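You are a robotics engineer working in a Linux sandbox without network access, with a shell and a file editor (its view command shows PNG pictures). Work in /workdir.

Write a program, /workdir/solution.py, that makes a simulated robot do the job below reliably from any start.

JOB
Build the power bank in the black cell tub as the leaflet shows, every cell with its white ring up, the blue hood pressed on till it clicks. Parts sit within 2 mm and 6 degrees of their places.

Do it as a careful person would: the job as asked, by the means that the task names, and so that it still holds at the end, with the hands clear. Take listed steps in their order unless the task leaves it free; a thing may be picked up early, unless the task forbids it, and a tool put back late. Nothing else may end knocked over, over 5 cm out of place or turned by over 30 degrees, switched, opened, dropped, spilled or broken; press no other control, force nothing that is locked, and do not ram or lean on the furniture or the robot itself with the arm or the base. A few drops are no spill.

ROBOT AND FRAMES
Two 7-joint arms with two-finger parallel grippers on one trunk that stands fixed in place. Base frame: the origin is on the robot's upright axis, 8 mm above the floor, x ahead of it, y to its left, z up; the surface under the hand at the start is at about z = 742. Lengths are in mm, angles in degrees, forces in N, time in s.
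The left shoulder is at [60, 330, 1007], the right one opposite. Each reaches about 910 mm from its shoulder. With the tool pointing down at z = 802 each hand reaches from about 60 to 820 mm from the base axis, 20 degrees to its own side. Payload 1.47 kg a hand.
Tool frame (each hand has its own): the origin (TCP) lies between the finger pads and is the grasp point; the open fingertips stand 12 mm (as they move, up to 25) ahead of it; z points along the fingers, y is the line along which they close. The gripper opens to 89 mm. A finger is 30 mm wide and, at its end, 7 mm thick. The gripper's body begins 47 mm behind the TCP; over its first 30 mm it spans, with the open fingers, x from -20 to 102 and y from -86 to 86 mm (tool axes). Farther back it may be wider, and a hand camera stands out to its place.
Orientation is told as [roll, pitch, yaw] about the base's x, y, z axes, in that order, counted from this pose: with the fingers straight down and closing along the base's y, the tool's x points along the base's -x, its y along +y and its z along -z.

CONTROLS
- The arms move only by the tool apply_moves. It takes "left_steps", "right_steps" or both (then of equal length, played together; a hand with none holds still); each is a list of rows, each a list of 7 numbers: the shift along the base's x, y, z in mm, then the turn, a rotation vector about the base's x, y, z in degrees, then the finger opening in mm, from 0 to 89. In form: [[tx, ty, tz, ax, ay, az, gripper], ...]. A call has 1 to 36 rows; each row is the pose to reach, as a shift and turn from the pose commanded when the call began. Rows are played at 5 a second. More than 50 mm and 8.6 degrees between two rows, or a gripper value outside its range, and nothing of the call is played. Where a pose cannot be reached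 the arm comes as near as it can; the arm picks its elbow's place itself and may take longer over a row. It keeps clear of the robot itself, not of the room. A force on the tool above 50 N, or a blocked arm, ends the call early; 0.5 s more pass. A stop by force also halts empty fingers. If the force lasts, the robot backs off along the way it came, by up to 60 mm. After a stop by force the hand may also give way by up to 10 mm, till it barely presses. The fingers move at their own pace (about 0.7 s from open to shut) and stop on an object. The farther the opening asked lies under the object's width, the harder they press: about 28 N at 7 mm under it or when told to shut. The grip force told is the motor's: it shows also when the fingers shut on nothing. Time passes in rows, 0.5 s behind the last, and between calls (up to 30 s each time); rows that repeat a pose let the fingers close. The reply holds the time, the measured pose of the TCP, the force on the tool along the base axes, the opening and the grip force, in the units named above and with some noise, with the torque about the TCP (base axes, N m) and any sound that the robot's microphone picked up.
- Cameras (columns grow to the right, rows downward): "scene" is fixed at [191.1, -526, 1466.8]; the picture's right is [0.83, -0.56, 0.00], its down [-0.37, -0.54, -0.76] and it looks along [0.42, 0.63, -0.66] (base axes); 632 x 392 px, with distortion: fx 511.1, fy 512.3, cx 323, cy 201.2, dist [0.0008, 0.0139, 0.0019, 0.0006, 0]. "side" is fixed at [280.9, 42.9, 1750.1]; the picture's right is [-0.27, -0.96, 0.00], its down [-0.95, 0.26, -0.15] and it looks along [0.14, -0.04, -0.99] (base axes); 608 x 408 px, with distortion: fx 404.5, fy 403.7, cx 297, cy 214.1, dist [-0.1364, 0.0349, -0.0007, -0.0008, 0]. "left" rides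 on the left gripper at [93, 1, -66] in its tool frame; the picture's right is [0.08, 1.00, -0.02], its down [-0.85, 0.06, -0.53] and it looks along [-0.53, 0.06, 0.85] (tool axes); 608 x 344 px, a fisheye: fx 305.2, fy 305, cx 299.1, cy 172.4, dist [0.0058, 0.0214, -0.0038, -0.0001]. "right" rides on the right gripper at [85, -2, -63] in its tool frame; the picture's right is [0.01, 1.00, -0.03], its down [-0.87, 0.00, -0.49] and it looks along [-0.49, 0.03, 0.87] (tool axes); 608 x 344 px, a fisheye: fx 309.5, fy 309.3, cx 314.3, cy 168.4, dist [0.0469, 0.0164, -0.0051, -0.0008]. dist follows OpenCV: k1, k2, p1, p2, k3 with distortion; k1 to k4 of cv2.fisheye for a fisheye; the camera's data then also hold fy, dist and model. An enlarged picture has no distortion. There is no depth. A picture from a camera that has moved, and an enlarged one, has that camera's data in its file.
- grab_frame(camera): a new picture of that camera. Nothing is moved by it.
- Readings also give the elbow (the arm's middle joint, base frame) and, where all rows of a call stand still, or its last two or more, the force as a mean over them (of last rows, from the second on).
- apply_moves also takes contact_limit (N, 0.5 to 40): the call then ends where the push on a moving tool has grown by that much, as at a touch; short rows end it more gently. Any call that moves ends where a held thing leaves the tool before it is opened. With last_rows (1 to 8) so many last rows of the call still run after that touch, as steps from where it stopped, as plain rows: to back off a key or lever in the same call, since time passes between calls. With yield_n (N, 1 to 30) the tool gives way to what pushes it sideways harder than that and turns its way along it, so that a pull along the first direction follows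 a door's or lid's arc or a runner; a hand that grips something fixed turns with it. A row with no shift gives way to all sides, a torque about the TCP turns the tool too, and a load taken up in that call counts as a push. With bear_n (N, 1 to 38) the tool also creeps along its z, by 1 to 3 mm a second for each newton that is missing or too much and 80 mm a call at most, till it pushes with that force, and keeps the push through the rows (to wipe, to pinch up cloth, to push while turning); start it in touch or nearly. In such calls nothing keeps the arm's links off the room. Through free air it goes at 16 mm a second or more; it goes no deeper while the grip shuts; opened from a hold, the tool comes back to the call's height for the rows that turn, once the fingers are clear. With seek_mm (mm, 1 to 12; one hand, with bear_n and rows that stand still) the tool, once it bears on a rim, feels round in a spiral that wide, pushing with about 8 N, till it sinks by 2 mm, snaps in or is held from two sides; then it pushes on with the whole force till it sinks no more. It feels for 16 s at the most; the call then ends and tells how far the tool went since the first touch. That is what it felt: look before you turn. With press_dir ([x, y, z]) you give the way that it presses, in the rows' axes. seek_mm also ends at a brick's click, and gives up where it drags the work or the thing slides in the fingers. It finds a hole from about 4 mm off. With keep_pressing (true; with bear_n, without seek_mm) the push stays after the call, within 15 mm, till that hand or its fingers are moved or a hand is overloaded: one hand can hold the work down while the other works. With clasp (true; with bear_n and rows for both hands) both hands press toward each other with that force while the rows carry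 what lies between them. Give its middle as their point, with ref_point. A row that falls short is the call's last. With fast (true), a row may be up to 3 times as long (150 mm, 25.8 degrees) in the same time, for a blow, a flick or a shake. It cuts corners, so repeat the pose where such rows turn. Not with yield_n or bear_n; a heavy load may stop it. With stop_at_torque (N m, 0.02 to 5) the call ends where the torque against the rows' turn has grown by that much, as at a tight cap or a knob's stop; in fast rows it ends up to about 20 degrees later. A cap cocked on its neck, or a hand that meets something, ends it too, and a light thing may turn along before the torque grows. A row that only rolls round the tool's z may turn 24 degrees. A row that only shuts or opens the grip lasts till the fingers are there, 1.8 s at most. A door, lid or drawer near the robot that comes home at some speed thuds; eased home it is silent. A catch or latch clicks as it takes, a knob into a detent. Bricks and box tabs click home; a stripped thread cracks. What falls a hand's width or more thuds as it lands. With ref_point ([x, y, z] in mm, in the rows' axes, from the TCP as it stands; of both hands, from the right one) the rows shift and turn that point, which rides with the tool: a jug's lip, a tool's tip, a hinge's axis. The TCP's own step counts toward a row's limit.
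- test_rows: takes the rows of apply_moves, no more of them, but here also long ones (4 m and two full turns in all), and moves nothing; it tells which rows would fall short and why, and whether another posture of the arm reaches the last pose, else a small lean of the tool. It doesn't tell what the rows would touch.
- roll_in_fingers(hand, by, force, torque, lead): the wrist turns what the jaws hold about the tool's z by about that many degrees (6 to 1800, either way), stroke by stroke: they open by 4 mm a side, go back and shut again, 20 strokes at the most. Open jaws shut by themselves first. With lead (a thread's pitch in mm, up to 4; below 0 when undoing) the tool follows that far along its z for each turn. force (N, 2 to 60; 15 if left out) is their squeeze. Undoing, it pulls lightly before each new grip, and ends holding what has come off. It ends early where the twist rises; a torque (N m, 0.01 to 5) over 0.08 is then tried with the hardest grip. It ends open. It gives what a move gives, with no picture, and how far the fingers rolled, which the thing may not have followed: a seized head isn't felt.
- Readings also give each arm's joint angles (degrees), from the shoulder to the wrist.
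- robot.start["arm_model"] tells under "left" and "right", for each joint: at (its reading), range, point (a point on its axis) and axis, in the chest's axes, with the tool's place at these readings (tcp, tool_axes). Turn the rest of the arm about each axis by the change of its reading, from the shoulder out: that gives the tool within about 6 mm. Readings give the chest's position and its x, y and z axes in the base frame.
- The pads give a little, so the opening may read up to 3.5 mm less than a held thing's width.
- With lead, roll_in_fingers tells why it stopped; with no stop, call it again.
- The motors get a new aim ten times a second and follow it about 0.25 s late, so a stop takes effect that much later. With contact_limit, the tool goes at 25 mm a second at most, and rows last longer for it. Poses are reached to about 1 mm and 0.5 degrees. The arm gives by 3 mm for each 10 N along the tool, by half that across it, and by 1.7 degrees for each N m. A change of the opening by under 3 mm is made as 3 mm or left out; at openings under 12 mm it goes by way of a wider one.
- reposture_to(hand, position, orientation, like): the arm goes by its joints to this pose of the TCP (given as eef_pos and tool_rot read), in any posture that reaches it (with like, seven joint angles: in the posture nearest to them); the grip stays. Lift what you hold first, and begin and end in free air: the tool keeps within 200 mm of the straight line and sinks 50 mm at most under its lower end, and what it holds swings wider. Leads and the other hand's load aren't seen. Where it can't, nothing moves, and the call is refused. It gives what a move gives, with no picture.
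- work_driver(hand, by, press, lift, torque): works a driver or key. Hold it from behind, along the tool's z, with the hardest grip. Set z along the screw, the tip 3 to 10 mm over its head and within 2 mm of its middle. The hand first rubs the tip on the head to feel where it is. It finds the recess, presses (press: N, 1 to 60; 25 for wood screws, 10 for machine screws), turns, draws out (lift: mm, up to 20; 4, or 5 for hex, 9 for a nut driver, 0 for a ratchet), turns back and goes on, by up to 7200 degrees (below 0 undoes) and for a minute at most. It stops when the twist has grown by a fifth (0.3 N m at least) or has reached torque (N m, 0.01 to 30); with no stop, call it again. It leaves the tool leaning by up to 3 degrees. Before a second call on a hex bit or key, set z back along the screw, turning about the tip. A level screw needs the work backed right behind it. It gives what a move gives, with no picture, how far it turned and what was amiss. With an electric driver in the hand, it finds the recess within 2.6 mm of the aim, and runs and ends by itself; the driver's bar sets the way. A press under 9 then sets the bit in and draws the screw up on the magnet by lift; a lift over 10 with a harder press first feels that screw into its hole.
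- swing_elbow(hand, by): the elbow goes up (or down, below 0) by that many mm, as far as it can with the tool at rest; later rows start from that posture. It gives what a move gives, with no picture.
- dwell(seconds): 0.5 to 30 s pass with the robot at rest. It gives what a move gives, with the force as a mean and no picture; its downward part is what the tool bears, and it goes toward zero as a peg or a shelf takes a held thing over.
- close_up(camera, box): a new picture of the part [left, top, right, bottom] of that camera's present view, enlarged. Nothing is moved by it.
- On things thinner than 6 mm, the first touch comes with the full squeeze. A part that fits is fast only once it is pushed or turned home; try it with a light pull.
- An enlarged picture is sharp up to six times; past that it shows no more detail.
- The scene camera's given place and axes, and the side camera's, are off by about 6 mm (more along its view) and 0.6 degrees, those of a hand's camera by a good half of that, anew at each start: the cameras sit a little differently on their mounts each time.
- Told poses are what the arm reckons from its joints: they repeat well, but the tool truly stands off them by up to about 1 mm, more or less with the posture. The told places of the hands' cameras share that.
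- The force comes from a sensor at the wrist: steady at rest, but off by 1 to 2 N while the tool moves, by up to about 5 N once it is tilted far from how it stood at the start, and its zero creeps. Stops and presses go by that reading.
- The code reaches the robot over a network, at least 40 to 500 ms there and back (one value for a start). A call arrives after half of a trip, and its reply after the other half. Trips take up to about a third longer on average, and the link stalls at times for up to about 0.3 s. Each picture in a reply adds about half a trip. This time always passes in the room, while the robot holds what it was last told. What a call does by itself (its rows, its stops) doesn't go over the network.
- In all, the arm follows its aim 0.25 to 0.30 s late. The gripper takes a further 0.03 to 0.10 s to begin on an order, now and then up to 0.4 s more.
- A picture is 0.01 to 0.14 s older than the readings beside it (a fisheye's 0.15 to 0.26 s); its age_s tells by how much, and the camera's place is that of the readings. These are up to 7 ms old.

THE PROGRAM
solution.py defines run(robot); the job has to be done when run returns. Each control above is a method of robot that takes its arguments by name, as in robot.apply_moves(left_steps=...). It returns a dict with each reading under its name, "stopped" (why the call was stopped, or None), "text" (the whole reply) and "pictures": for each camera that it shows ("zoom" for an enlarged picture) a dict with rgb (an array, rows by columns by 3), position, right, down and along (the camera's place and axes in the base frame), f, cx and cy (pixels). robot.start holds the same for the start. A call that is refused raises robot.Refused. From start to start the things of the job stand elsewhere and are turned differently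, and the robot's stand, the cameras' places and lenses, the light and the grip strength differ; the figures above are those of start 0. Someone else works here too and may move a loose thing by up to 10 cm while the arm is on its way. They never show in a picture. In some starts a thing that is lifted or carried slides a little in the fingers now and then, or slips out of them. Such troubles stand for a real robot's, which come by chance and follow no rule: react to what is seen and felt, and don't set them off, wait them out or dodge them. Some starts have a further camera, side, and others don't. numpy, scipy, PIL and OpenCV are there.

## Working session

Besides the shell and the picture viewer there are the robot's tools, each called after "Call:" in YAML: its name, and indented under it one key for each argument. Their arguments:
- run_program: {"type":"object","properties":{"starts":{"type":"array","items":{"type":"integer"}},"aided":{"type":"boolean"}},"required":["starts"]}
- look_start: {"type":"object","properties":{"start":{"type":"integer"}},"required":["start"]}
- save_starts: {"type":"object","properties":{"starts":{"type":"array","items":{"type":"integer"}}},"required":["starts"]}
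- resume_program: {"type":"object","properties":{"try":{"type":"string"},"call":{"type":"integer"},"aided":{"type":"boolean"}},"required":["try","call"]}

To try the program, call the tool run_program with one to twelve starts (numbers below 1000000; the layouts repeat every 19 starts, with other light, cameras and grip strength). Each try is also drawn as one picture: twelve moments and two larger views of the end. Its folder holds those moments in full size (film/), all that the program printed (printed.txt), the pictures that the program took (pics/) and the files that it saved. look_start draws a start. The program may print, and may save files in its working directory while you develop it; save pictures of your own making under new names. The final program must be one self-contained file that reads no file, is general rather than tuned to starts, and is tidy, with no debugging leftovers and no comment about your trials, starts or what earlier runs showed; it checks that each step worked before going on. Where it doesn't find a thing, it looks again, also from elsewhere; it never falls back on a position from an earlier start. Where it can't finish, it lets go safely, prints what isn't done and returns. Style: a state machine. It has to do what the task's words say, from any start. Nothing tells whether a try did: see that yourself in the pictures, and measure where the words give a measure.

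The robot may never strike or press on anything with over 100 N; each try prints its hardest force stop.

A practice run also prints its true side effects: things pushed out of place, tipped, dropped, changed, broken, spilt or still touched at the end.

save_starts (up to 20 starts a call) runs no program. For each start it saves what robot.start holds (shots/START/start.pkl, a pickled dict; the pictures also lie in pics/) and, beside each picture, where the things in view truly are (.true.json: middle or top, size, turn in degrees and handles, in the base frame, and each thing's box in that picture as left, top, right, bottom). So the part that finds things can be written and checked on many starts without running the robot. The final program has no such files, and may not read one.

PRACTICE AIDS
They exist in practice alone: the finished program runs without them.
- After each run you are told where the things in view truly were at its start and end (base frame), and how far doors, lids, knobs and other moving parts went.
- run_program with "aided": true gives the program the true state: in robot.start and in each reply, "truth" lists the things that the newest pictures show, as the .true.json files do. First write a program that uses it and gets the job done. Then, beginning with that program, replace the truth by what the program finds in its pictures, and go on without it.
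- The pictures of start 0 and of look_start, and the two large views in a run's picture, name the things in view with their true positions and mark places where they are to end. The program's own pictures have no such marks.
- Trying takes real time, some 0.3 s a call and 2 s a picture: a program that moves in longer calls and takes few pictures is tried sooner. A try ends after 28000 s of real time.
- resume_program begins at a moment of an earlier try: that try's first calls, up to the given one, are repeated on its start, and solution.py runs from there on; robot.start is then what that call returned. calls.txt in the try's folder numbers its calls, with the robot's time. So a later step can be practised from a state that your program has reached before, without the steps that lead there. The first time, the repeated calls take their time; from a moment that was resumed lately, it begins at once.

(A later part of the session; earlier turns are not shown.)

View /tmp/m.png

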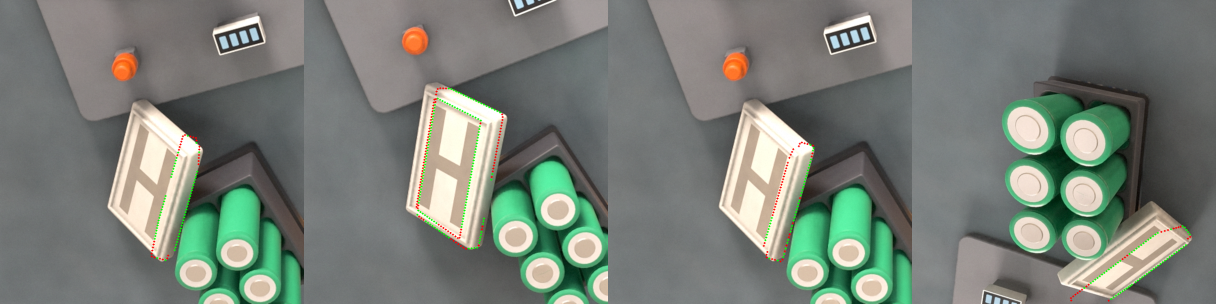

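```bash
cd /workdir && ls && wc -l src/* && cat mk.sh && cat src/60_plan.py
```

```text
a.py
cal1.py
cal8.pkl
dbg.py
dims.py
dims2.py
dims3.py
ed.py
ev_survey.py
lg.sh
lg2.sh
mk.sh
mont.py
off.py
old
ortho.py
pics
rs.py
runs
shots
sl.py
solution.py
src
start0
summ.py
t_drop.py
t_plan.py
t_prop.py
t_q.py
t_reach.py
t_survey.py
t_under.py
xlib.py
zs.py
  106 src/10_geometry.py
  103 src/20_shapes.py
  315 src/30_vision.py
  230 src/40_arm.py
  409 src/50_bench.py
  217 src/60_plan.py
  403 src/70_build.py
 1783 total
#!/bin/sh
cd /workdir; if [ "$1" = final ]; then cat src/*.py > solution.py; else cat src/*.py dbg.py $1 > solution.py; fi; python -c "import solution"


# ---------------------------------------------------------------- choosing hands and grips

# The leaflet's steps. seat: the part's place in the tub. entry: how far above that it starts to go in.
# release: how far above it the fingers let go. slack: how far above it the part may stop and still be in.
# guides: the parts of the bank that it has to fit.
Step = namedtuple("Step", "kind seat entry release slack guides")
STEPS = [Step("cell", (x, y, 3.0), 27.0, 14.5, 20.0, ("tub",)) for x, y in POCKETS] + [
    Step("frame", (0, 0, 63.0), 5.0, 0, 2.2, ("tub", "cell")),
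    Step("board", (0, 0, 70.0), 2.2, 0, 1.2, ("frame",)),
    Step("gauge", (*GAUGE_SEAT, 71.6), 2.7, 0, 1.4, ("board",)),
    Step("button", (*BUTTON_SEAT, 71.6), 2.7, 0.4, 1.5, ("board",)),
    Step("hood", (0, 0, 8.8), 61.2, 0, 7.0, ("frame", "board", "gauge", "button"))]

# Tries at getting a part in: its shift along the tool's x and y, and the push.
PROBES = [(0, 0, 4), (0, 0, 5), (0, 0, 10)] + [(x, y, 6) for x, y in (
    (0.8, 0), (-0.8, 0), (0, 0.8), (0, -0.8), (1.6, 0), (-1.6, 0), (1, 1), (-1, -1), (1, -1), (-1, 1))]

# Ways to hold a part, the best first. width: between the fingers. yaw: the closing line's angle to the part's y.
# point: what lies between the fingertips. aside: how far that is off their middle. past: how far they pass it.
# leans: the fingers' angles to the part's z.
Hold = namedtuple("Hold", "width yaw point leans aside past", defaults=((0,), 0, 0))
HOLDS = {
    "cell": [Hold(18.4, 0, (0, 0, 52)), Hold(18.4, 0, (0, 0, 46), (45, 60), 0, -4), Hold(18.4, 0, (0, 0, 34), (90,), 0, 6),
             Hold(18.4, 0, (0, 0, 60), (30, 60, 90), 0, 3), Hold(18.4, 0, (0, 0, 19), (120, 135), 0, -4),
             Hold(18.4, 0, (0, 0, 6), (90, 120), 0, 3), Hold(18.4, 0, (0, 0, 13), (180,))],
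    "frame": [Hold(64.9, 90, (0, 0, 1.5)), Hold(44.5, 0, (0, 0, 1.5)), Hold(44.5, 0, (22, 0, 2.5)),
              Hold(64.9, 90, (0, 15, 3)), Hold(44.5, 0, (23, 0, 8.2), (113,), -15),
              Hold(44.5, 0, (15, 0, 6), (180,)), Hold(64.9, 90, (0, 10, 6), (180,))],
    "board": [Hold(5.8, 0, (-7.5, 10, 5.5)), Hold(56.0, 90, (0, 12, 0.8), (100,), -6, 3),
              Hold(56.0, 90, (0, -12, 0.8), (-100,), -6, 3), Hold(56.0, 90, (0, 8, 0.8), (162,), 0, 7)],
    "gauge": [Hold(22.0, 90, (0, -3.5, 3.0)), Hold(22.0, 90, (0, 0, 3.7), (90, -90), -11.5, 4.0),
              Hold(22.0, 90, (0, 0, 3.7), (180,), 11, 2)],
    "button": [Hold(11.0, 10, (0, 0, 3.5), aside=8.5), Hold(11.0, 10, (0, 0, 3.5), aside=-8.5),
               Hold(11.0, 0, (0, 0, 4), (90,), -11.5, 4.0), Hold(11.0, 0, (0, 0, 6), (180,), -11)],
    "hood": [Hold(48.6, 0, (0, 0, 54)), Hold(69.0, 90, (0, 0, 54), (0, 30, 45, 60, -30, -45, -60), 0, 3),
             Hold(69.0, 90, (0, 0, 40), (90, -90)), Hold(48.6, 0, (0, 0, 54), (45, -45, 90, -90), 0, -6),
             Hold(69.0, 90, (0, 0, 20), (135, -135, 180))],
}
# Let go on the table at these leans, the parts settle on the face below.
SELF_RIGHTING = {"gauge": 26.0, "button": 28.0, "frame": 70.0, "board": 65.0}
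Grip = namedtuple("Grip", "arm tool width upright rank rough", defaults=(False,))
Move = namedtuple("Move", "grip start end final")


def grips(kind, scale, arms):
    for arm, (rank, hold), flip in itertools.product(arms, enumerate(HOLDS[kind]), (0, 180)):
        for lean in hold.leans:
            axes = turn(Z * hold.yaw) @ turn(Y * lean) @ turn(Z * flip) @ DOWN
            tcp = np.array(hold.point) * scale + axes @ [-hold.aside, 0, hold.past - tip_reach(hold.width * scale)]
            yield Grip(arm, pose(tcp, axes), hold.width * scale, lean == 0, rank)


@functools.cache
def spins(kind):
    return [pose(axes=turn(Z * 360 * k / SPIN[kind])) for k in range(SPIN[kind])]


def turned_like(kind, place, like):
    """A round part's pose, turned about its own axis to be nearest to the other pose."""
    if SPIN[kind] <= 2:
        return place
    return place @ pose(axes=turn(Z * heading(place[:3, :3].T @ like[:3, 0])))


def wide_opening(width):
    return min(width + 11, OPEN)


def narrow_opening(width):
    return max(width + 5, 12.5)


class Bank(Thing):
    """The tub with the parts that are in it so far."""

    def __init__(self, place, scale, level):
        super().__init__("tub", None, place)
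        self.scale, self.level, self.parts = scale, level, []
        self.fill([])

    def fill(self, steps):
        self.parts = [("tub", (0, 0, 0))] + [(step.kind, step.seat) for step in steps]
        kinds = [kind for kind, _ in self.parts if kind not in ("gauge", "button")]
        self.hues = list(dict.fromkeys(HUES[kind][0] for kind in kinds[::-1]))
        self.spin, self.shape = 1 if steps else SPIN["tub"], self.shape_of(HUES)

    def seat(self, step):
        return self.pose @ pose(np.array(step.seat) * self.scale)

    def shape_of(self, kinds):
        return Shape([part for part in self.parts if part[0] in kinds], self.scale)

    def blinds_for(self, kinds):
        """What hides those of its parts: the ones that were put on them."""
        order = [kind for kind, _ in self.parts]
        later = set(order[order.index(kinds[0]):]) - set(kinds)
        return self.shape_of(later).blinds(self.pose) if later else []


class Planner:
    """Finds the easiest way to bring a part to its seat, if need be by setting it down and taking it anew."""
    REGRIP = 4.0

    def __init__(self, bench):
        self.bench, self.random = bench, np.random.default_rng(0)
        self.grips = {kind: list(grips(kind, bench.scale, bench.ready)) for kind in HOLDS}

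    @staticmethod
    def effort(grip, place, opening, obstacles):
        tool = place @ grip.tool
        strain = grip.arm.strain(tool) if tool[2, 2] < -0.35 and abs(tool[2, 1]) < 0.6 else np.inf
        if np.isinf(strain):
            return strain
        hand = grip.arm.boxes(tool, grip.width)[:2] + grip.arm.boxes(tool, opening)
        if grip.width < 25:
            hand[0] = box([-15, -opening / 2, -20], [15, opening / 2, tip_reach(grip.width)], tool)
        spare = (box_gaps(hand, obstacles) - [-0.7, -0.7, -0.7, -0.7, 2, 2, 5, 5, 8, 15, 6, 8]).min()
        return np.inf if spare < 0 else strain + 2 / (1 + spare / 3) + abs(grip.arm.posture(tool)[2] - 180) / 900

    def efforts(self, thing, place, opening, obstacles, bias=lambda tool: 0.0, eased=lambda place, grip: place):
        """For each grip: the least effort over the turns that leave the part looking the same, and the part's pose."""
        results = []
        for grip in self.grips[thing.kind]:
            places = [eased(place @ spin, grip) for spin in spins(thing.kind)]
            efforts = [self.effort(grip, p, opening(grip.width), obstacles) + bias(p @ grip.tool) for p in places]
            results.append((min(efforts) + 0.15 * grip.rank, places[np.argmin(efforts)]))
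        return np.array([effort for effort, _ in results]), [place for _, place in results]

    def free_spots(self, thing):
        bench = self.bench
        hull = cv2.convexHull(np.array(bench.outline, np.float32))
        grid = np.array([(x, y) for x in np.arange(240.0, 720, 15) for y in np.arange(-300.0, 300, 15)
                         if cv2.pointPolygonTest(hull, (x, y), True) > -25])
        posts = [box([x - 1, y - 1, bench.table], [x + 1, y + 1, bench.table + 60]) for x, y in grid]
        room = box_gaps(posts, bench.obstacles(thing)[1:])
        order = np.argsort(np.abs(grid - [480, 0]).sum(1) / 8 - np.minimum(room, 90))
        return spaced(grid[order][room[order] > thing.shape.size / 2.5 + 6], 70, 6)

    def stops(self, thing):
        """Poses on free spots of the table in which the thing could be set down."""
        nearest = max(FACES[thing.kind], key=lambda face: face[2] @ thing.pose[2, :3])
        faces = [UPRIGHT] + [nearest] * (nearest is not UPRIGHT)
        faces += [face for face in FACES[thing.kind][1:2] if nearest is ON_HEAD and face is not ON_HEAD]
        return [thing.shape.resting(x, y, bench.table, turn(Z * yaw) @ face) for x, y in self.free_spots(thing)
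                for face in faces for yaw in range(0, 360 // (SPIN[thing.kind] if face is UPRIGHT else 1), 30)]

    def plan(self, thing, seat, doubt, held_by=None, by_table=False):
        """The next move, or None. With doubt, as after a failed try, near equals of the best way get their turn."""
        options, obstacles = self.grips[thing.kind], self.bench.obstacles(thing)

        def chance(_):
            return doubt * self.random.random()

        def from_the_front(tool):
            return chance(tool) + (0.6 * (1 + tool[:3, 0] @ seat[:3, 1]) if thing.kind == "cell" else 0)

        def eased(place, grip):
            lean = swing((place @ grip.tool)[:3, 2], -Z)
            if thing.kind not in SELF_RIGHTING or length(lean) < 70 or place[2, 2] < -0.3:
                return place
            axes = turn(unit(lean) * SELF_RIGHTING[thing.kind]) @ place[:3, :3]
            return thing.shape.resting(*apply(place, thing.shape.middle)[:2], self.bench.table, axes)

        taking, starts = self.efforts(thing, thing.pose, wide_opening, obstacles, chance)
        taking += [0.3 * (grip.arm is not self.bench.working) for grip in options]
        if held_by:
            taking = np.array([0 if grip is held_by else np.inf for grip in options])
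        seating, ends = self.efforts(thing, seat, narrow_opening, obstacles, from_the_front)
        seating += [0 if grip.upright else np.inf for grip in options]
        direct = taking + seating + (np.inf if by_table else 0)
        stops = self.stops(thing) if direct.min() > 2 * self.REGRIP else []
        if stops:
            setting, places = zip(*(self.efforts(thing, stop, narrow_opening, obstacles, eased=eased) for stop in stops))
            retaking = np.array([self.efforts(thing, stop, wide_opening, obstacles)[0] for stop in stops])
            onward = seating
            for _ in range(3):
                by_stop = np.array(setting) + (retaking + onward).min(1, keepdims=True) + self.REGRIP
                onward = np.minimum(seating, by_stop.min(0))
            stop, best = np.unravel_index((taking + by_stop).argmin(), by_stop.shape)
            if taking[best] + by_stop[stop, best] < direct.min():
                return Move(options[best], starts[best], places[stop][best], False)
        best = direct.argmin()
        return Move(options[best], starts[best], ends[best], True) if np.isfinite(direct[best]) else None

    def pinches(self, thing):
        """Rough grips from above on any stretch of the thing; a skew, shallow or lopsided one has a high rank."""
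        points = apply(thing.pose, thing.shape.filling()) - thing.middle
        for yaw, lean in itertools.product(range(0, 360, 15), (0, -20, 20)):
            axes = turn(Z * yaw) @ turn(Y * lean) @ DOWN
            local = points @ axes
            for aside, depth in itertools.product(np.linspace(local[:, 0].min() - 9, local[:, 0].max() + 9, 7), (15, 10, 6)):
                between = local[np.abs(local[:, 0] - aside) < 15]
                tips = between[:, 2].min() + depth
                between = between[between[:, 2] < tips]
                low, high = between[:, 1].min(), between[:, 1].max()
                if 4 < high - low < 72:
                    one, other = (between[np.abs(between[:, 1] - y) < 1.2][:, ::2] for y in (low, high))
                    apart = np.maximum(one.min(0) - other.max(0), other.min(0) - one.max(0))
                    rank = 40 * length(np.maximum(apart, 0)) / (high - low) + 60 / depth + abs(aside) / 3 + abs(lean) / 10
                    tool = pose(thing.middle + axes @ [aside, (low + high) / 2, tips - tip_reach(high - low)], axes)
                    for arm in self.bench.ready:
                        yield Grip(arm, inverse(thing.pose) @ tool, high - low, False, rank, True)

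    def clearing(self, thing, doubt):
        """A move that takes the thing out of an awkward place and lays it on a free spot, or None."""
        obstacles, ways = self.bench.obstacles(thing), []
        for grip in sorted(self.pinches(thing), key=lambda grip: grip.rank):
            effort = self.effort(grip, thing.pose, wide_opening(grip.width), obstacles) if len(ways) < 30 else np.inf
            ways += [(effort + 0.15 * grip.rank + doubt * self.random.random(), grip)] * bool(np.isfinite(effort))
        axes = levelled(thing.shape, thing.pose, 60)[:3, :3], thing.pose[:3, :3]
        ends = [(2 * index, thing.shape.resting(x, y, self.bench.table, turn(Z * yaw) @ axes[index]))
                for x, y in self.free_spots(thing)[:3] for index in (0, 1) for yaw in (0, 90, -90)]
        moves = [(effort + extra + self.effort(grip, end, narrow_opening(grip.width), obstacles), Move(grip, thing.pose, end, False))
                 for effort, grip in ways for extra, end in ends]
        return min([(1e6, None), *moves], key=lambda move: move[0])[1]
```

```bash
cd /workdir && cat src/70_build.py
```

```text
# ---------------------------------------------------------------- the state machine

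State = enum.Enum("State", "SURVEY PLAN EXAMINE APPROACH GRASP ALIGN INSERT ADJUST SET_DOWN CHECK PRESS "
                           "AUDIT SEARCH RECOVER FINISH GIVE_UP DONE")


class Builder:
    def __init__(self, robot):
        self.bench = Bench(robot)
        self.done, self.views, self.stops, self.reason = [], [], [], ""
        self.setbacks = self.jams = self.regrips = self.relapses = 0
        self.step = self.planner = self.bank = self.part = self.move = self.hold = self.goal = None

    @property
    def remaining(self):
        return [step for step in STEPS if step not in self.done]

    @property
    def arm(self):
        return self.bench.working

    @property
    def free_to_look(self):
        return [self.arm] if self.arm.holding else self.bench.ready

    def run(self):
        state = State.SURVEY
        while state is not State.DONE:
            try:
                state = getattr(self, state.name.lower())()
            except Slipped:
                self.part.pose = self.arm.tool @ self.hold
                self.part.forget()
                state = self.setback(f"the {self.part.kind} slipped out of the fingers", State.RECOVER)
            except Blocked as trouble:
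                state = self.setback(str(trouble), State.RECOVER)
            except Stuck as trouble:
                state, self.reason = State.GIVE_UP, str(trouble)

    def setback(self, reason, state, weight=1):
        print("Setback:", reason)
        self.setbacks, self.reason = self.setbacks + weight, reason
        return state if self.setbacks < 14 else State.GIVE_UP

    def lose(self, thing):
        thing.forget()
        return self.setback(f"the {thing.kind} isn't where it was", State.AUDIT)

    # ------------------------------------------------------------ looking

    def clear_above(self, tool, margin=8):
        """The tool pose, raised till the hand and its load keep that far from everything."""
        arm = self.arm
        obstacles = self.bench.obstacles()
        for _ in range(30):
            load = self.part.shape.boxes(tool @ self.hold) if arm.holding else []
            if box_gaps(arm.boxes(tool, arm.opening) + load, obstacles).min() > margin:
                break
            tool = shifted(tool, 4 * Z)
        return tool

    def go(self, target):
        """Takes the hand to the target: straight if that is near, else over the tops of all things."""
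        arm = self.arm
        if length((target - arm.aim)[:2, 3]) < 75 and length(turn_vector(target @ inverse(arm.aim))) < 15:
            height = max(target[2, 3], arm.aim[2, 3])
            arm.line(*(shifted(p, Z * (height - p[2, 3])) for p in (arm.aim, target)), target, stride=25, settle=3)
        else:
            hanging = max(p[2, 3] - apply(p @ self.hold, self.part.shape.corners)[:, 2].min()
                          for p in between(arm.aim, target, 1000)) if arm.holding else 0
            arm.travel(target, self.bench.table + 100 + max(hanging, 35))

    def measure(self, shape, place, tool, blinds, order=(1, 0), field=0):
        """Looks at a shape from two places near the tool pose, which moves with it."""
        relative, self.views, places = inverse(place) @ tool, [], []
        aside = np.clip(self.arm.mount[0, 3] - 10 - apply(inverse(relative), shape.corners)[:, 0].max(), 25, 55)
        for far in order:
            self.go(self.clear_above(place @ relative @ pose([-aside * far, 0, -14 - 46 * far])))
            self.views.append(self.arm.close_up(apply(place, shape.middle), max(shape.size + 24, field)))
            fit = locate(self.views[-1].behind(blinds), shape, place, 12)
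            if fit.score < 0.3 or fit.seen < 25:
                return NO_FIT
            place = fit.pose
            places.append(place)
        return from_two_sides([view.behind(blinds) for view in self.views], shape, places)

    def stray(self):
        """How far the last views show the part off its seat, going by the parts right beneath it."""
        part, bank, guides = self.part, self.bank, self.step.guides
        near, far = (view.behind(part.shape.blinds(part.pose) + bank.blinds_for(guides)) for view in self.views)
        base = locate(far, bank.shape_of(guides), bank.pose, 7)
        if base.score > FAIR_FIT:
            base = fit_pose([near, far], bank.shape_of(guides), base.pose, LEVEL, (1.0, 0.5))
        if base.score < GOOD_FIT:
            return 0.0
        return length(part.middle - apply(base.pose @ inverse(bank.pose) @ bank.seat(self.step), part.shape.middle))

    def measure_hold(self):
        """Updates how the part sits in the fingers, between which it may have slid or turned."""
        arm, shape = self.arm, self.part.shape
        arm.load = []
        view = arm.close_up(apply(arm.tool @ self.hold, shape.middle), shape.size + 20)
        place, axes = view.tool @ self.hold, view.tool[:3, :3]
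        fit = fit_pose([view], shape, place, (0.4, 0.5, 0.3, 0.5, 1.0, 1.0), axes=axes)
        starts = [view.tool @ pose([x, 0, z], turn(Y * a)) @ self.hold
                  for x, z in ((0, 0), (3, 3), (-3, -3)) for a in (0, -8, 8)]
        slid = best_fit(fit_pose([view], shape, place, (3, 0.5, 3, 0.5, 10, 1.0), (4.0, 2.0, 1.0, 0.5), axes, start)
                        for start in starts)
        fit = slid if slid.score > fit.score + 0.15 else fit
        if fit.score > FAIR_FIT:
            self.hold = inverse(view.tool) @ fit.pose
        arm.load = shape.blinds(self.hold)

    def count_cells(self, view):
        """Brings the list of done steps in line with the rings that the view shows in the tub; tells if it changed."""
        bench, before = self.bench, self.done
        for step in STEPS[:len(POCKETS)] if len(self.done) <= len(POCKETS) else ():
            top = self.bank.seat(step) @ pose(Z * CELL_LENGTH * bench.scale)
            fit = fit_pose([view], bench.shape("ring"), top, FLAT)
            missing = [thing for thing in bench.lost if thing.kind == "cell"]
            if fit.hidden < 0.4 and fit.score < 0.35 and step in self.done:
                self.take_back(step)
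            elif fit.hidden < 0.4 and fit.score > 0.85 and step not in self.done and missing:
                self.count_in(step, missing[0])
        return self.done != before

    # ------------------------------------------------------------ keeping track

    def count_in(self, step, part):
        self.bench.things.remove(part)
        self.done = [other for other in STEPS if other in (*self.done, step)]
        self.bank.fill(self.done)

    def take_back(self, step):
        self.bench.things.append(self.seated(step))
        self.bench.things[-1].forget()
        self.done = [other for other in self.done if other != step]
        self.bank.fill(self.done)
        self.relapses += 1
        if self.relapses > 12:
            raise Stuck("the parts don't stay in the bank")

    def seated(self, step):
        return Thing(step.kind, self.bench.shape(step.kind), self.bank.seat(step))

    def tick_off(self):
        self.count_in(self.step, self.part)
        self.setbacks = self.jams = self.regrips = 0
        return State.PLAN

    # ------------------------------------------------------------ handling

    def next_move(self, part, by_table=False):
        if part.held and self.move.grip.rough:
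            return self.move
        if not part.held and abs(part.pose[2, 2]) < 0.9:
            part.pose = turned_like(part.kind, part.pose, pose(axes=ON_RIGHT))
        seat = shifted(self.bank.seat(self.step), Z * self.step.release)
        return self.planner.plan(part, seat, 0.5 * self.setbacks, self.move.grip if part.held else None, by_table)

    def let_go(self):
        arm, part = self.arm, self.part
        if arm.force[2] > 2:
            arm.back_off(0.3 * arm.force[2] - 0.3)
        part.pose, part.held = arm.tool @ self.hold, False
        arm.holding, arm.load = False, []
        arm.grip(narrow_opening(self.move.grip.width))
        arm.line(self.clear_above(shifted(arm.aim, 8 * Z)), stride=8)

    # ------------------------------------------------------------ the states

    def survey(self):
        bench = self.bench
        bench.survey()
        tub = next(thing for thing in bench.things if thing.kind == "tub")
        front = min((tub.pose @ spin for spin in spins("tub")), key=lambda p: p[0, 1])
        self.bank = bench.things[bench.things.index(tub)] = Bank(front, bench.scale, bench.table)
        self.planner = Planner(bench)
        return State.PLAN

    def plan(self):
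        """Chooses the part for the next step, the hand and the grip."""
        if not self.remaining:
            return State.FINISH
        if self.arm.holding:
            due = self.part.kind == self.remaining[0].kind
            self.step = self.remaining[0] if due else self.step
            self.move = self.next_move(self.part, self.jams > 1 or not due) or self.move._replace(end=self.move.start, final=False)
            return State.ALIGN if self.move.final else State.SET_DOWN
        self.step = self.remaining[0]
        alike = sorted((thing for thing in self.bench.others() if thing.kind == self.step.kind),
                       key=lambda thing: length((thing.middle - self.bank.middle)[:2]))
        if not alike:
            return self.setback(f"the {self.step.kind} wasn't found", State.AUDIT, weight=7)
        in_the_way = length((alike[0].middle - self.bank.middle)[:2]) < 50
        for rough, self.part in itertools.product((False, True), alike[:1] if in_the_way else alike):
            if not self.part.examined:
                return State.EXAMINE
            move = self.planner.clearing(self.part, 0.3 * self.setbacks) if rough else self.next_move(self.part)
            if move:
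                self.move, self.part.pose, self.jams = move, move.start, 0
                self.bench.use(move.grip.arm)
                return State.APPROACH
        self.part.examined = False
        return self.setback(f"no hand can get at the {self.step.kind}", State.AUDIT, weight=4)

    def examine(self):
        return State.PLAN if self.bench.examine(self.part) else self.lose(self.part)

    def approach(self):
        part, grip = self.part, self.move.grip
        self.arm.opening = wide_opening(grip.width)
        fit = self.measure(part.shape, part.pose, part.pose @ grip.tool, self.bench.blinds(part))
        if fit.score < FAIR_FIT or length(apply(fit.pose, part.shape.middle) - part.middle) > 16:
            return self.lose(part)
        planned = part.pose
        part.pose = levelled(part.shape, turned_like(part.kind, by_its_ends(self.views, part, fit).pose, planned))
        if length(turn_vector(part.pose @ inverse(planned))) > 20:
            return self.setback(f"the {part.kind} lies another way round", State.PLAN)
        return State.GRASP

    def grasp(self):
        arm, part, grip = self.arm, self.part, self.move.grip
        tool = part.pose @ grip.tool
        self.go(self.clear_above(tool, 3))
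        if arm.line(shifted(tool, 4 * Z), shifted(tool, 2 * Z), tool, stride=5, settle=1, contact_limit=4) \
                and arm.tool[2, 3] - tool[2, 3] > 1.5:
            part.examined = False
            return self.setback(f"the fingers met something on their way to the {part.kind}", State.RECOVER)
        self.hold = inverse(arm.tool) @ part.pose
        self.hold[1, 3] = inverse(grip.tool)[1, 3]
        least, most = (1.5, OPEN) if grip.rough else (grip.width - 4, grip.width + 2.5)
        arm.grip(least - 4)
        if not least < arm.width < most:
            part.examined = False
            return self.setback(f"the fingers didn't get the {part.kind}", State.RECOVER)
        arm.holding, arm.load, part.held = least - 0.5, part.shape.blinds(self.hold), True
        arm.line(shifted(tool, 25 * Z), stride=8)
        return State.ALIGN if self.move.final else State.SET_DOWN

    def align(self):
        bank, step = self.bank, self.step
        spin = min(spins(step.kind), key=lambda spin: length(turn_vector(bank.seat(step) @ spin @ inverse(self.move.end))))
        tool = shifted(bank.seat(step) @ spin @ inverse(self.hold), Z * step.entry * self.bench.scale)
        guide = bank.shape_of(step.guides)
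        fit = self.measure(guide, bank.pose, tool, self.bench.blinds(bank) + bank.blinds_for(step.guides))
        if fit.score < FAIR_FIT:
            return self.lose(bank)
        place = levelled(guide, fit.pose, within=30)
        sight = apply(place, guide.middle) - self.views[-1].eye
        bank.pose = shifted(place, sight / sight[2] * (bank.level - place[2, 3]) * (1 - 0.85 * fit.score ** 2))
        bank.level = bank.pose[2, 3]
        if self.count_cells(self.views[0].behind(self.bench.blinds(bank))):
            return self.setback("the tub holds other cells than it should", State.PLAN)
        self.measure_hold()
        self.goal, self.stops, self.arm.heard = bank.seat(step) @ spin, [], ""
        return State.INSERT

    def insert(self):
        """Lowers the part into its seat, and lets go if it has gone deep enough."""
        arm, step = self.arm, self.step
        x, y, push = PROBES[len(self.stops)]
        seated, entry = self.goal @ inverse(self.hold) @ pose([x, y, 0]), step.entry * self.bench.scale
        clear, floor = [entry, *self.stops][-1] + 2.5, step.release or -1.2
        arm.line(shifted(seated, Z * (arm.aim[2, 3] - seated[2, 3])), stride=5)
        for height, stride in [(clear, 4), (max(clear - 7, floor), 0.8)] + [(floor, 2)] * bool(clear - 7 > floor):
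            if arm.line(shifted(seated, Z * height), stride=stride, settle=2, contact_limit=push):
                break
        self.stops.append(arm.tool[2, 3] - seated[2, 3])
        if self.stops[-1] < np.clip(max(self.stops) - 0.6 * entry, step.slack, step.slack + 1):
            self.let_go()
            return State.CHECK
        if len(self.stops) < len(PROBES):
            return State.ADJUST
        arm.back_off(entry + 16 - min(self.stops[-1], entry))
        self.jams += 1
        return self.setback(f"the {step.kind} didn't go in", State.AUDIT)

    def adjust(self):
        """Lifts the stopped part a little and sights its seat again, at the height at which the rim was felt."""
        arm, bank, step = self.arm, self.bank, self.step
        arm.back_off(3.5 + 0.3 * max(arm.force[2], 0))
        felt = max(self.stops) - step.entry * self.bench.scale
        guide, guess = bank.shape_of(step.guides), shifted(bank.pose, Z * felt * (abs(felt) < 2.5))
        view = arm.close_up(apply(guess, guide.middle), guide.size + 20)
        fit = fit_pose([view.behind(self.bench.blinds(bank) + bank.blinds_for(step.guides))], guide, guess, FLAT)
        if fit.score > GOOD_FIT and fit.seen > 50:
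            place = shifted(fit.pose, Z * (bank.pose[2, 3] - fit.pose[2, 3]))
            self.goal, bank.pose = place @ inverse(bank.pose) @ self.goal, place
        if len(self.stops) % 3 == 0:
            self.measure_hold()
        return State.INSERT

    def set_down(self):
        arm = self.arm
        self.go(shifted(self.move.end @ inverse(self.hold), 20 * Z))
        self.measure_hold()
        tool = self.move.end @ inverse(self.hold)
        if not arm.line(shifted(tool, 4 * Z), stride=4, settle=2, contact_limit=5):
            arm.line(shifted(tool, -3 * Z), stride=0.8, contact_limit=3)
        self.let_go()
        self.part.examined = False
        self.regrips += 1
        if self.regrips > 10:
            raise Stuck(f"the {self.part.kind} can't be turned upright")
        return State.PLAN

    def check(self):
        part = self.part
        fit = self.measure(part.shape, self.goal, self.goal @ inverse(self.hold), self.bench.blinds(part), (0, 1), 85)
        if fit.score < FAIR_FIT:
            return self.lose(part)
        part.pose = turned_like(part.kind, by_its_ends(self.views, part, fit).pose, self.goal)
        off = part.middle - apply(self.goal, part.shape.middle)
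        if length(off[:2]) < 7 and length(turn_vector(part.pose @ inverse(self.goal))) < 6:
            if part.kind == "hood" or part.kind == "cell" and off[2] > 2:
                return State.PRESS
            if part.kind == "cell" or off[2] < 3 and self.stray() < self.step.slack:
                return self.tick_off()
        part.examined = False
        return self.setback(f"the {part.kind} doesn't sit in its place", State.PLAN)

    def press(self):
        """Pushes on the part's top with shut fingers, giving way sideways, till it clicks or goes no deeper."""
        arm, part = self.arm, self.part
        tool = min((pose(part.top + Z * tip_reach(0), self.bank.pose[:3, :3] @ turn(Z * yaw) @ DOWN) for yaw in (90, -90)),
                   key=arm.strain)
        arm.opening = 0.0
        self.go(shifted(tool, 20 * Z))
        free = arm.force
        arm.line(shifted(tool, -3 * Z), stride=2, contact_limit=4)
        for _ in range(24):
            push = arm.force - free
            if push[2] > (15 if "snap" in arm.heard else 41):
                break
            arm.aim = arm.tool
            arm.play([shifted(arm.aim, [0.12 * push[0], 0.12 * push[1], -2.0 if push[2] < 34 else -1.0])] * 2)
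        proud = arm.tool[2, 3] - tip_reach(0) - self.goal[2, 3] - part.shape.height
        arm.back_off(45)
        if proud < (2.0 if part.kind == "cell" or "snap" in arm.heard else -0.3):
            return self.tick_off()
        self.jams += 1
        return self.setback(f"the {part.kind} didn't go home", State.CHECK if self.jams < 2 else State.PLAN)

    def audit(self):
        """Looks at the bank from above, and takes back the steps whose parts have been knocked off it."""
        bench, bank = self.bench, self.bank
        if bank.pose is None:
            bench.find(self.free_to_look)
        if bank.pose is None:
            raise Stuck("the tub wasn't found")
        view = bench.overlook(bank, self.free_to_look)
        guess, kinds = shifted(bank.pose, Z * (bank.level - bank.pose[2, 3])), ("tub", "cell", "frame", "board")
        fit = best_fit(locate(view, bank.shape_of(kinds[:count]), levelled(bank.shape, guess, 30), 20, FLAT) for count in (1, 2, 3, 4))
        if fit.score < FAIR_FIT:
            return self.lose(bank)
        bank.pose = fit.pose
        for step in self.done[:len(POCKETS) - 1:-1]:
            if bench.gone(self.seated(step), bank):
                self.take_back(step)
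            elif step.kind == "board":
                break
        self.count_cells(view)
        return State.SEARCH

    def search(self):
        self.bench.review(self.free_to_look)
        return State.PLAN

    def recover(self):
        """Takes the push off the hand, opens it if it is empty, and lifts it clear."""
        arm = self.arm
        if arm:
            if length(arm.force) > 8:
                arm.back_off(0.3 * length(arm.force))
            if self.move and not arm.holding:
                arm.grip(wide_opening(self.move.grip.width))
            arm.back_off(max(10, self.bench.table + 160 - arm.aim[2, 3]))
        if not self.bank:
            return State.SURVEY
        return State.AUDIT if self.bench.lost else State.PLAN

    def finish(self):
        self.bench.park(self.arm)
        print("The power bank is built.")
        return State.DONE

    def give_up(self):
        with contextlib.suppress(Blocked, Slipped, Stuck):
            if self.part and self.part.held:
                self.move = self.move._replace(end=self.move.start)
                self.set_down()
        with contextlib.suppress(Blocked, Slipped):
            if self.arm:
                self.bench.park(self.arm)
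        print("Not done:", ", ".join(step.kind for step in self.remaining), "-", self.reason)
        return State.DONE


def run(robot):
    Builder(robot).run()
```

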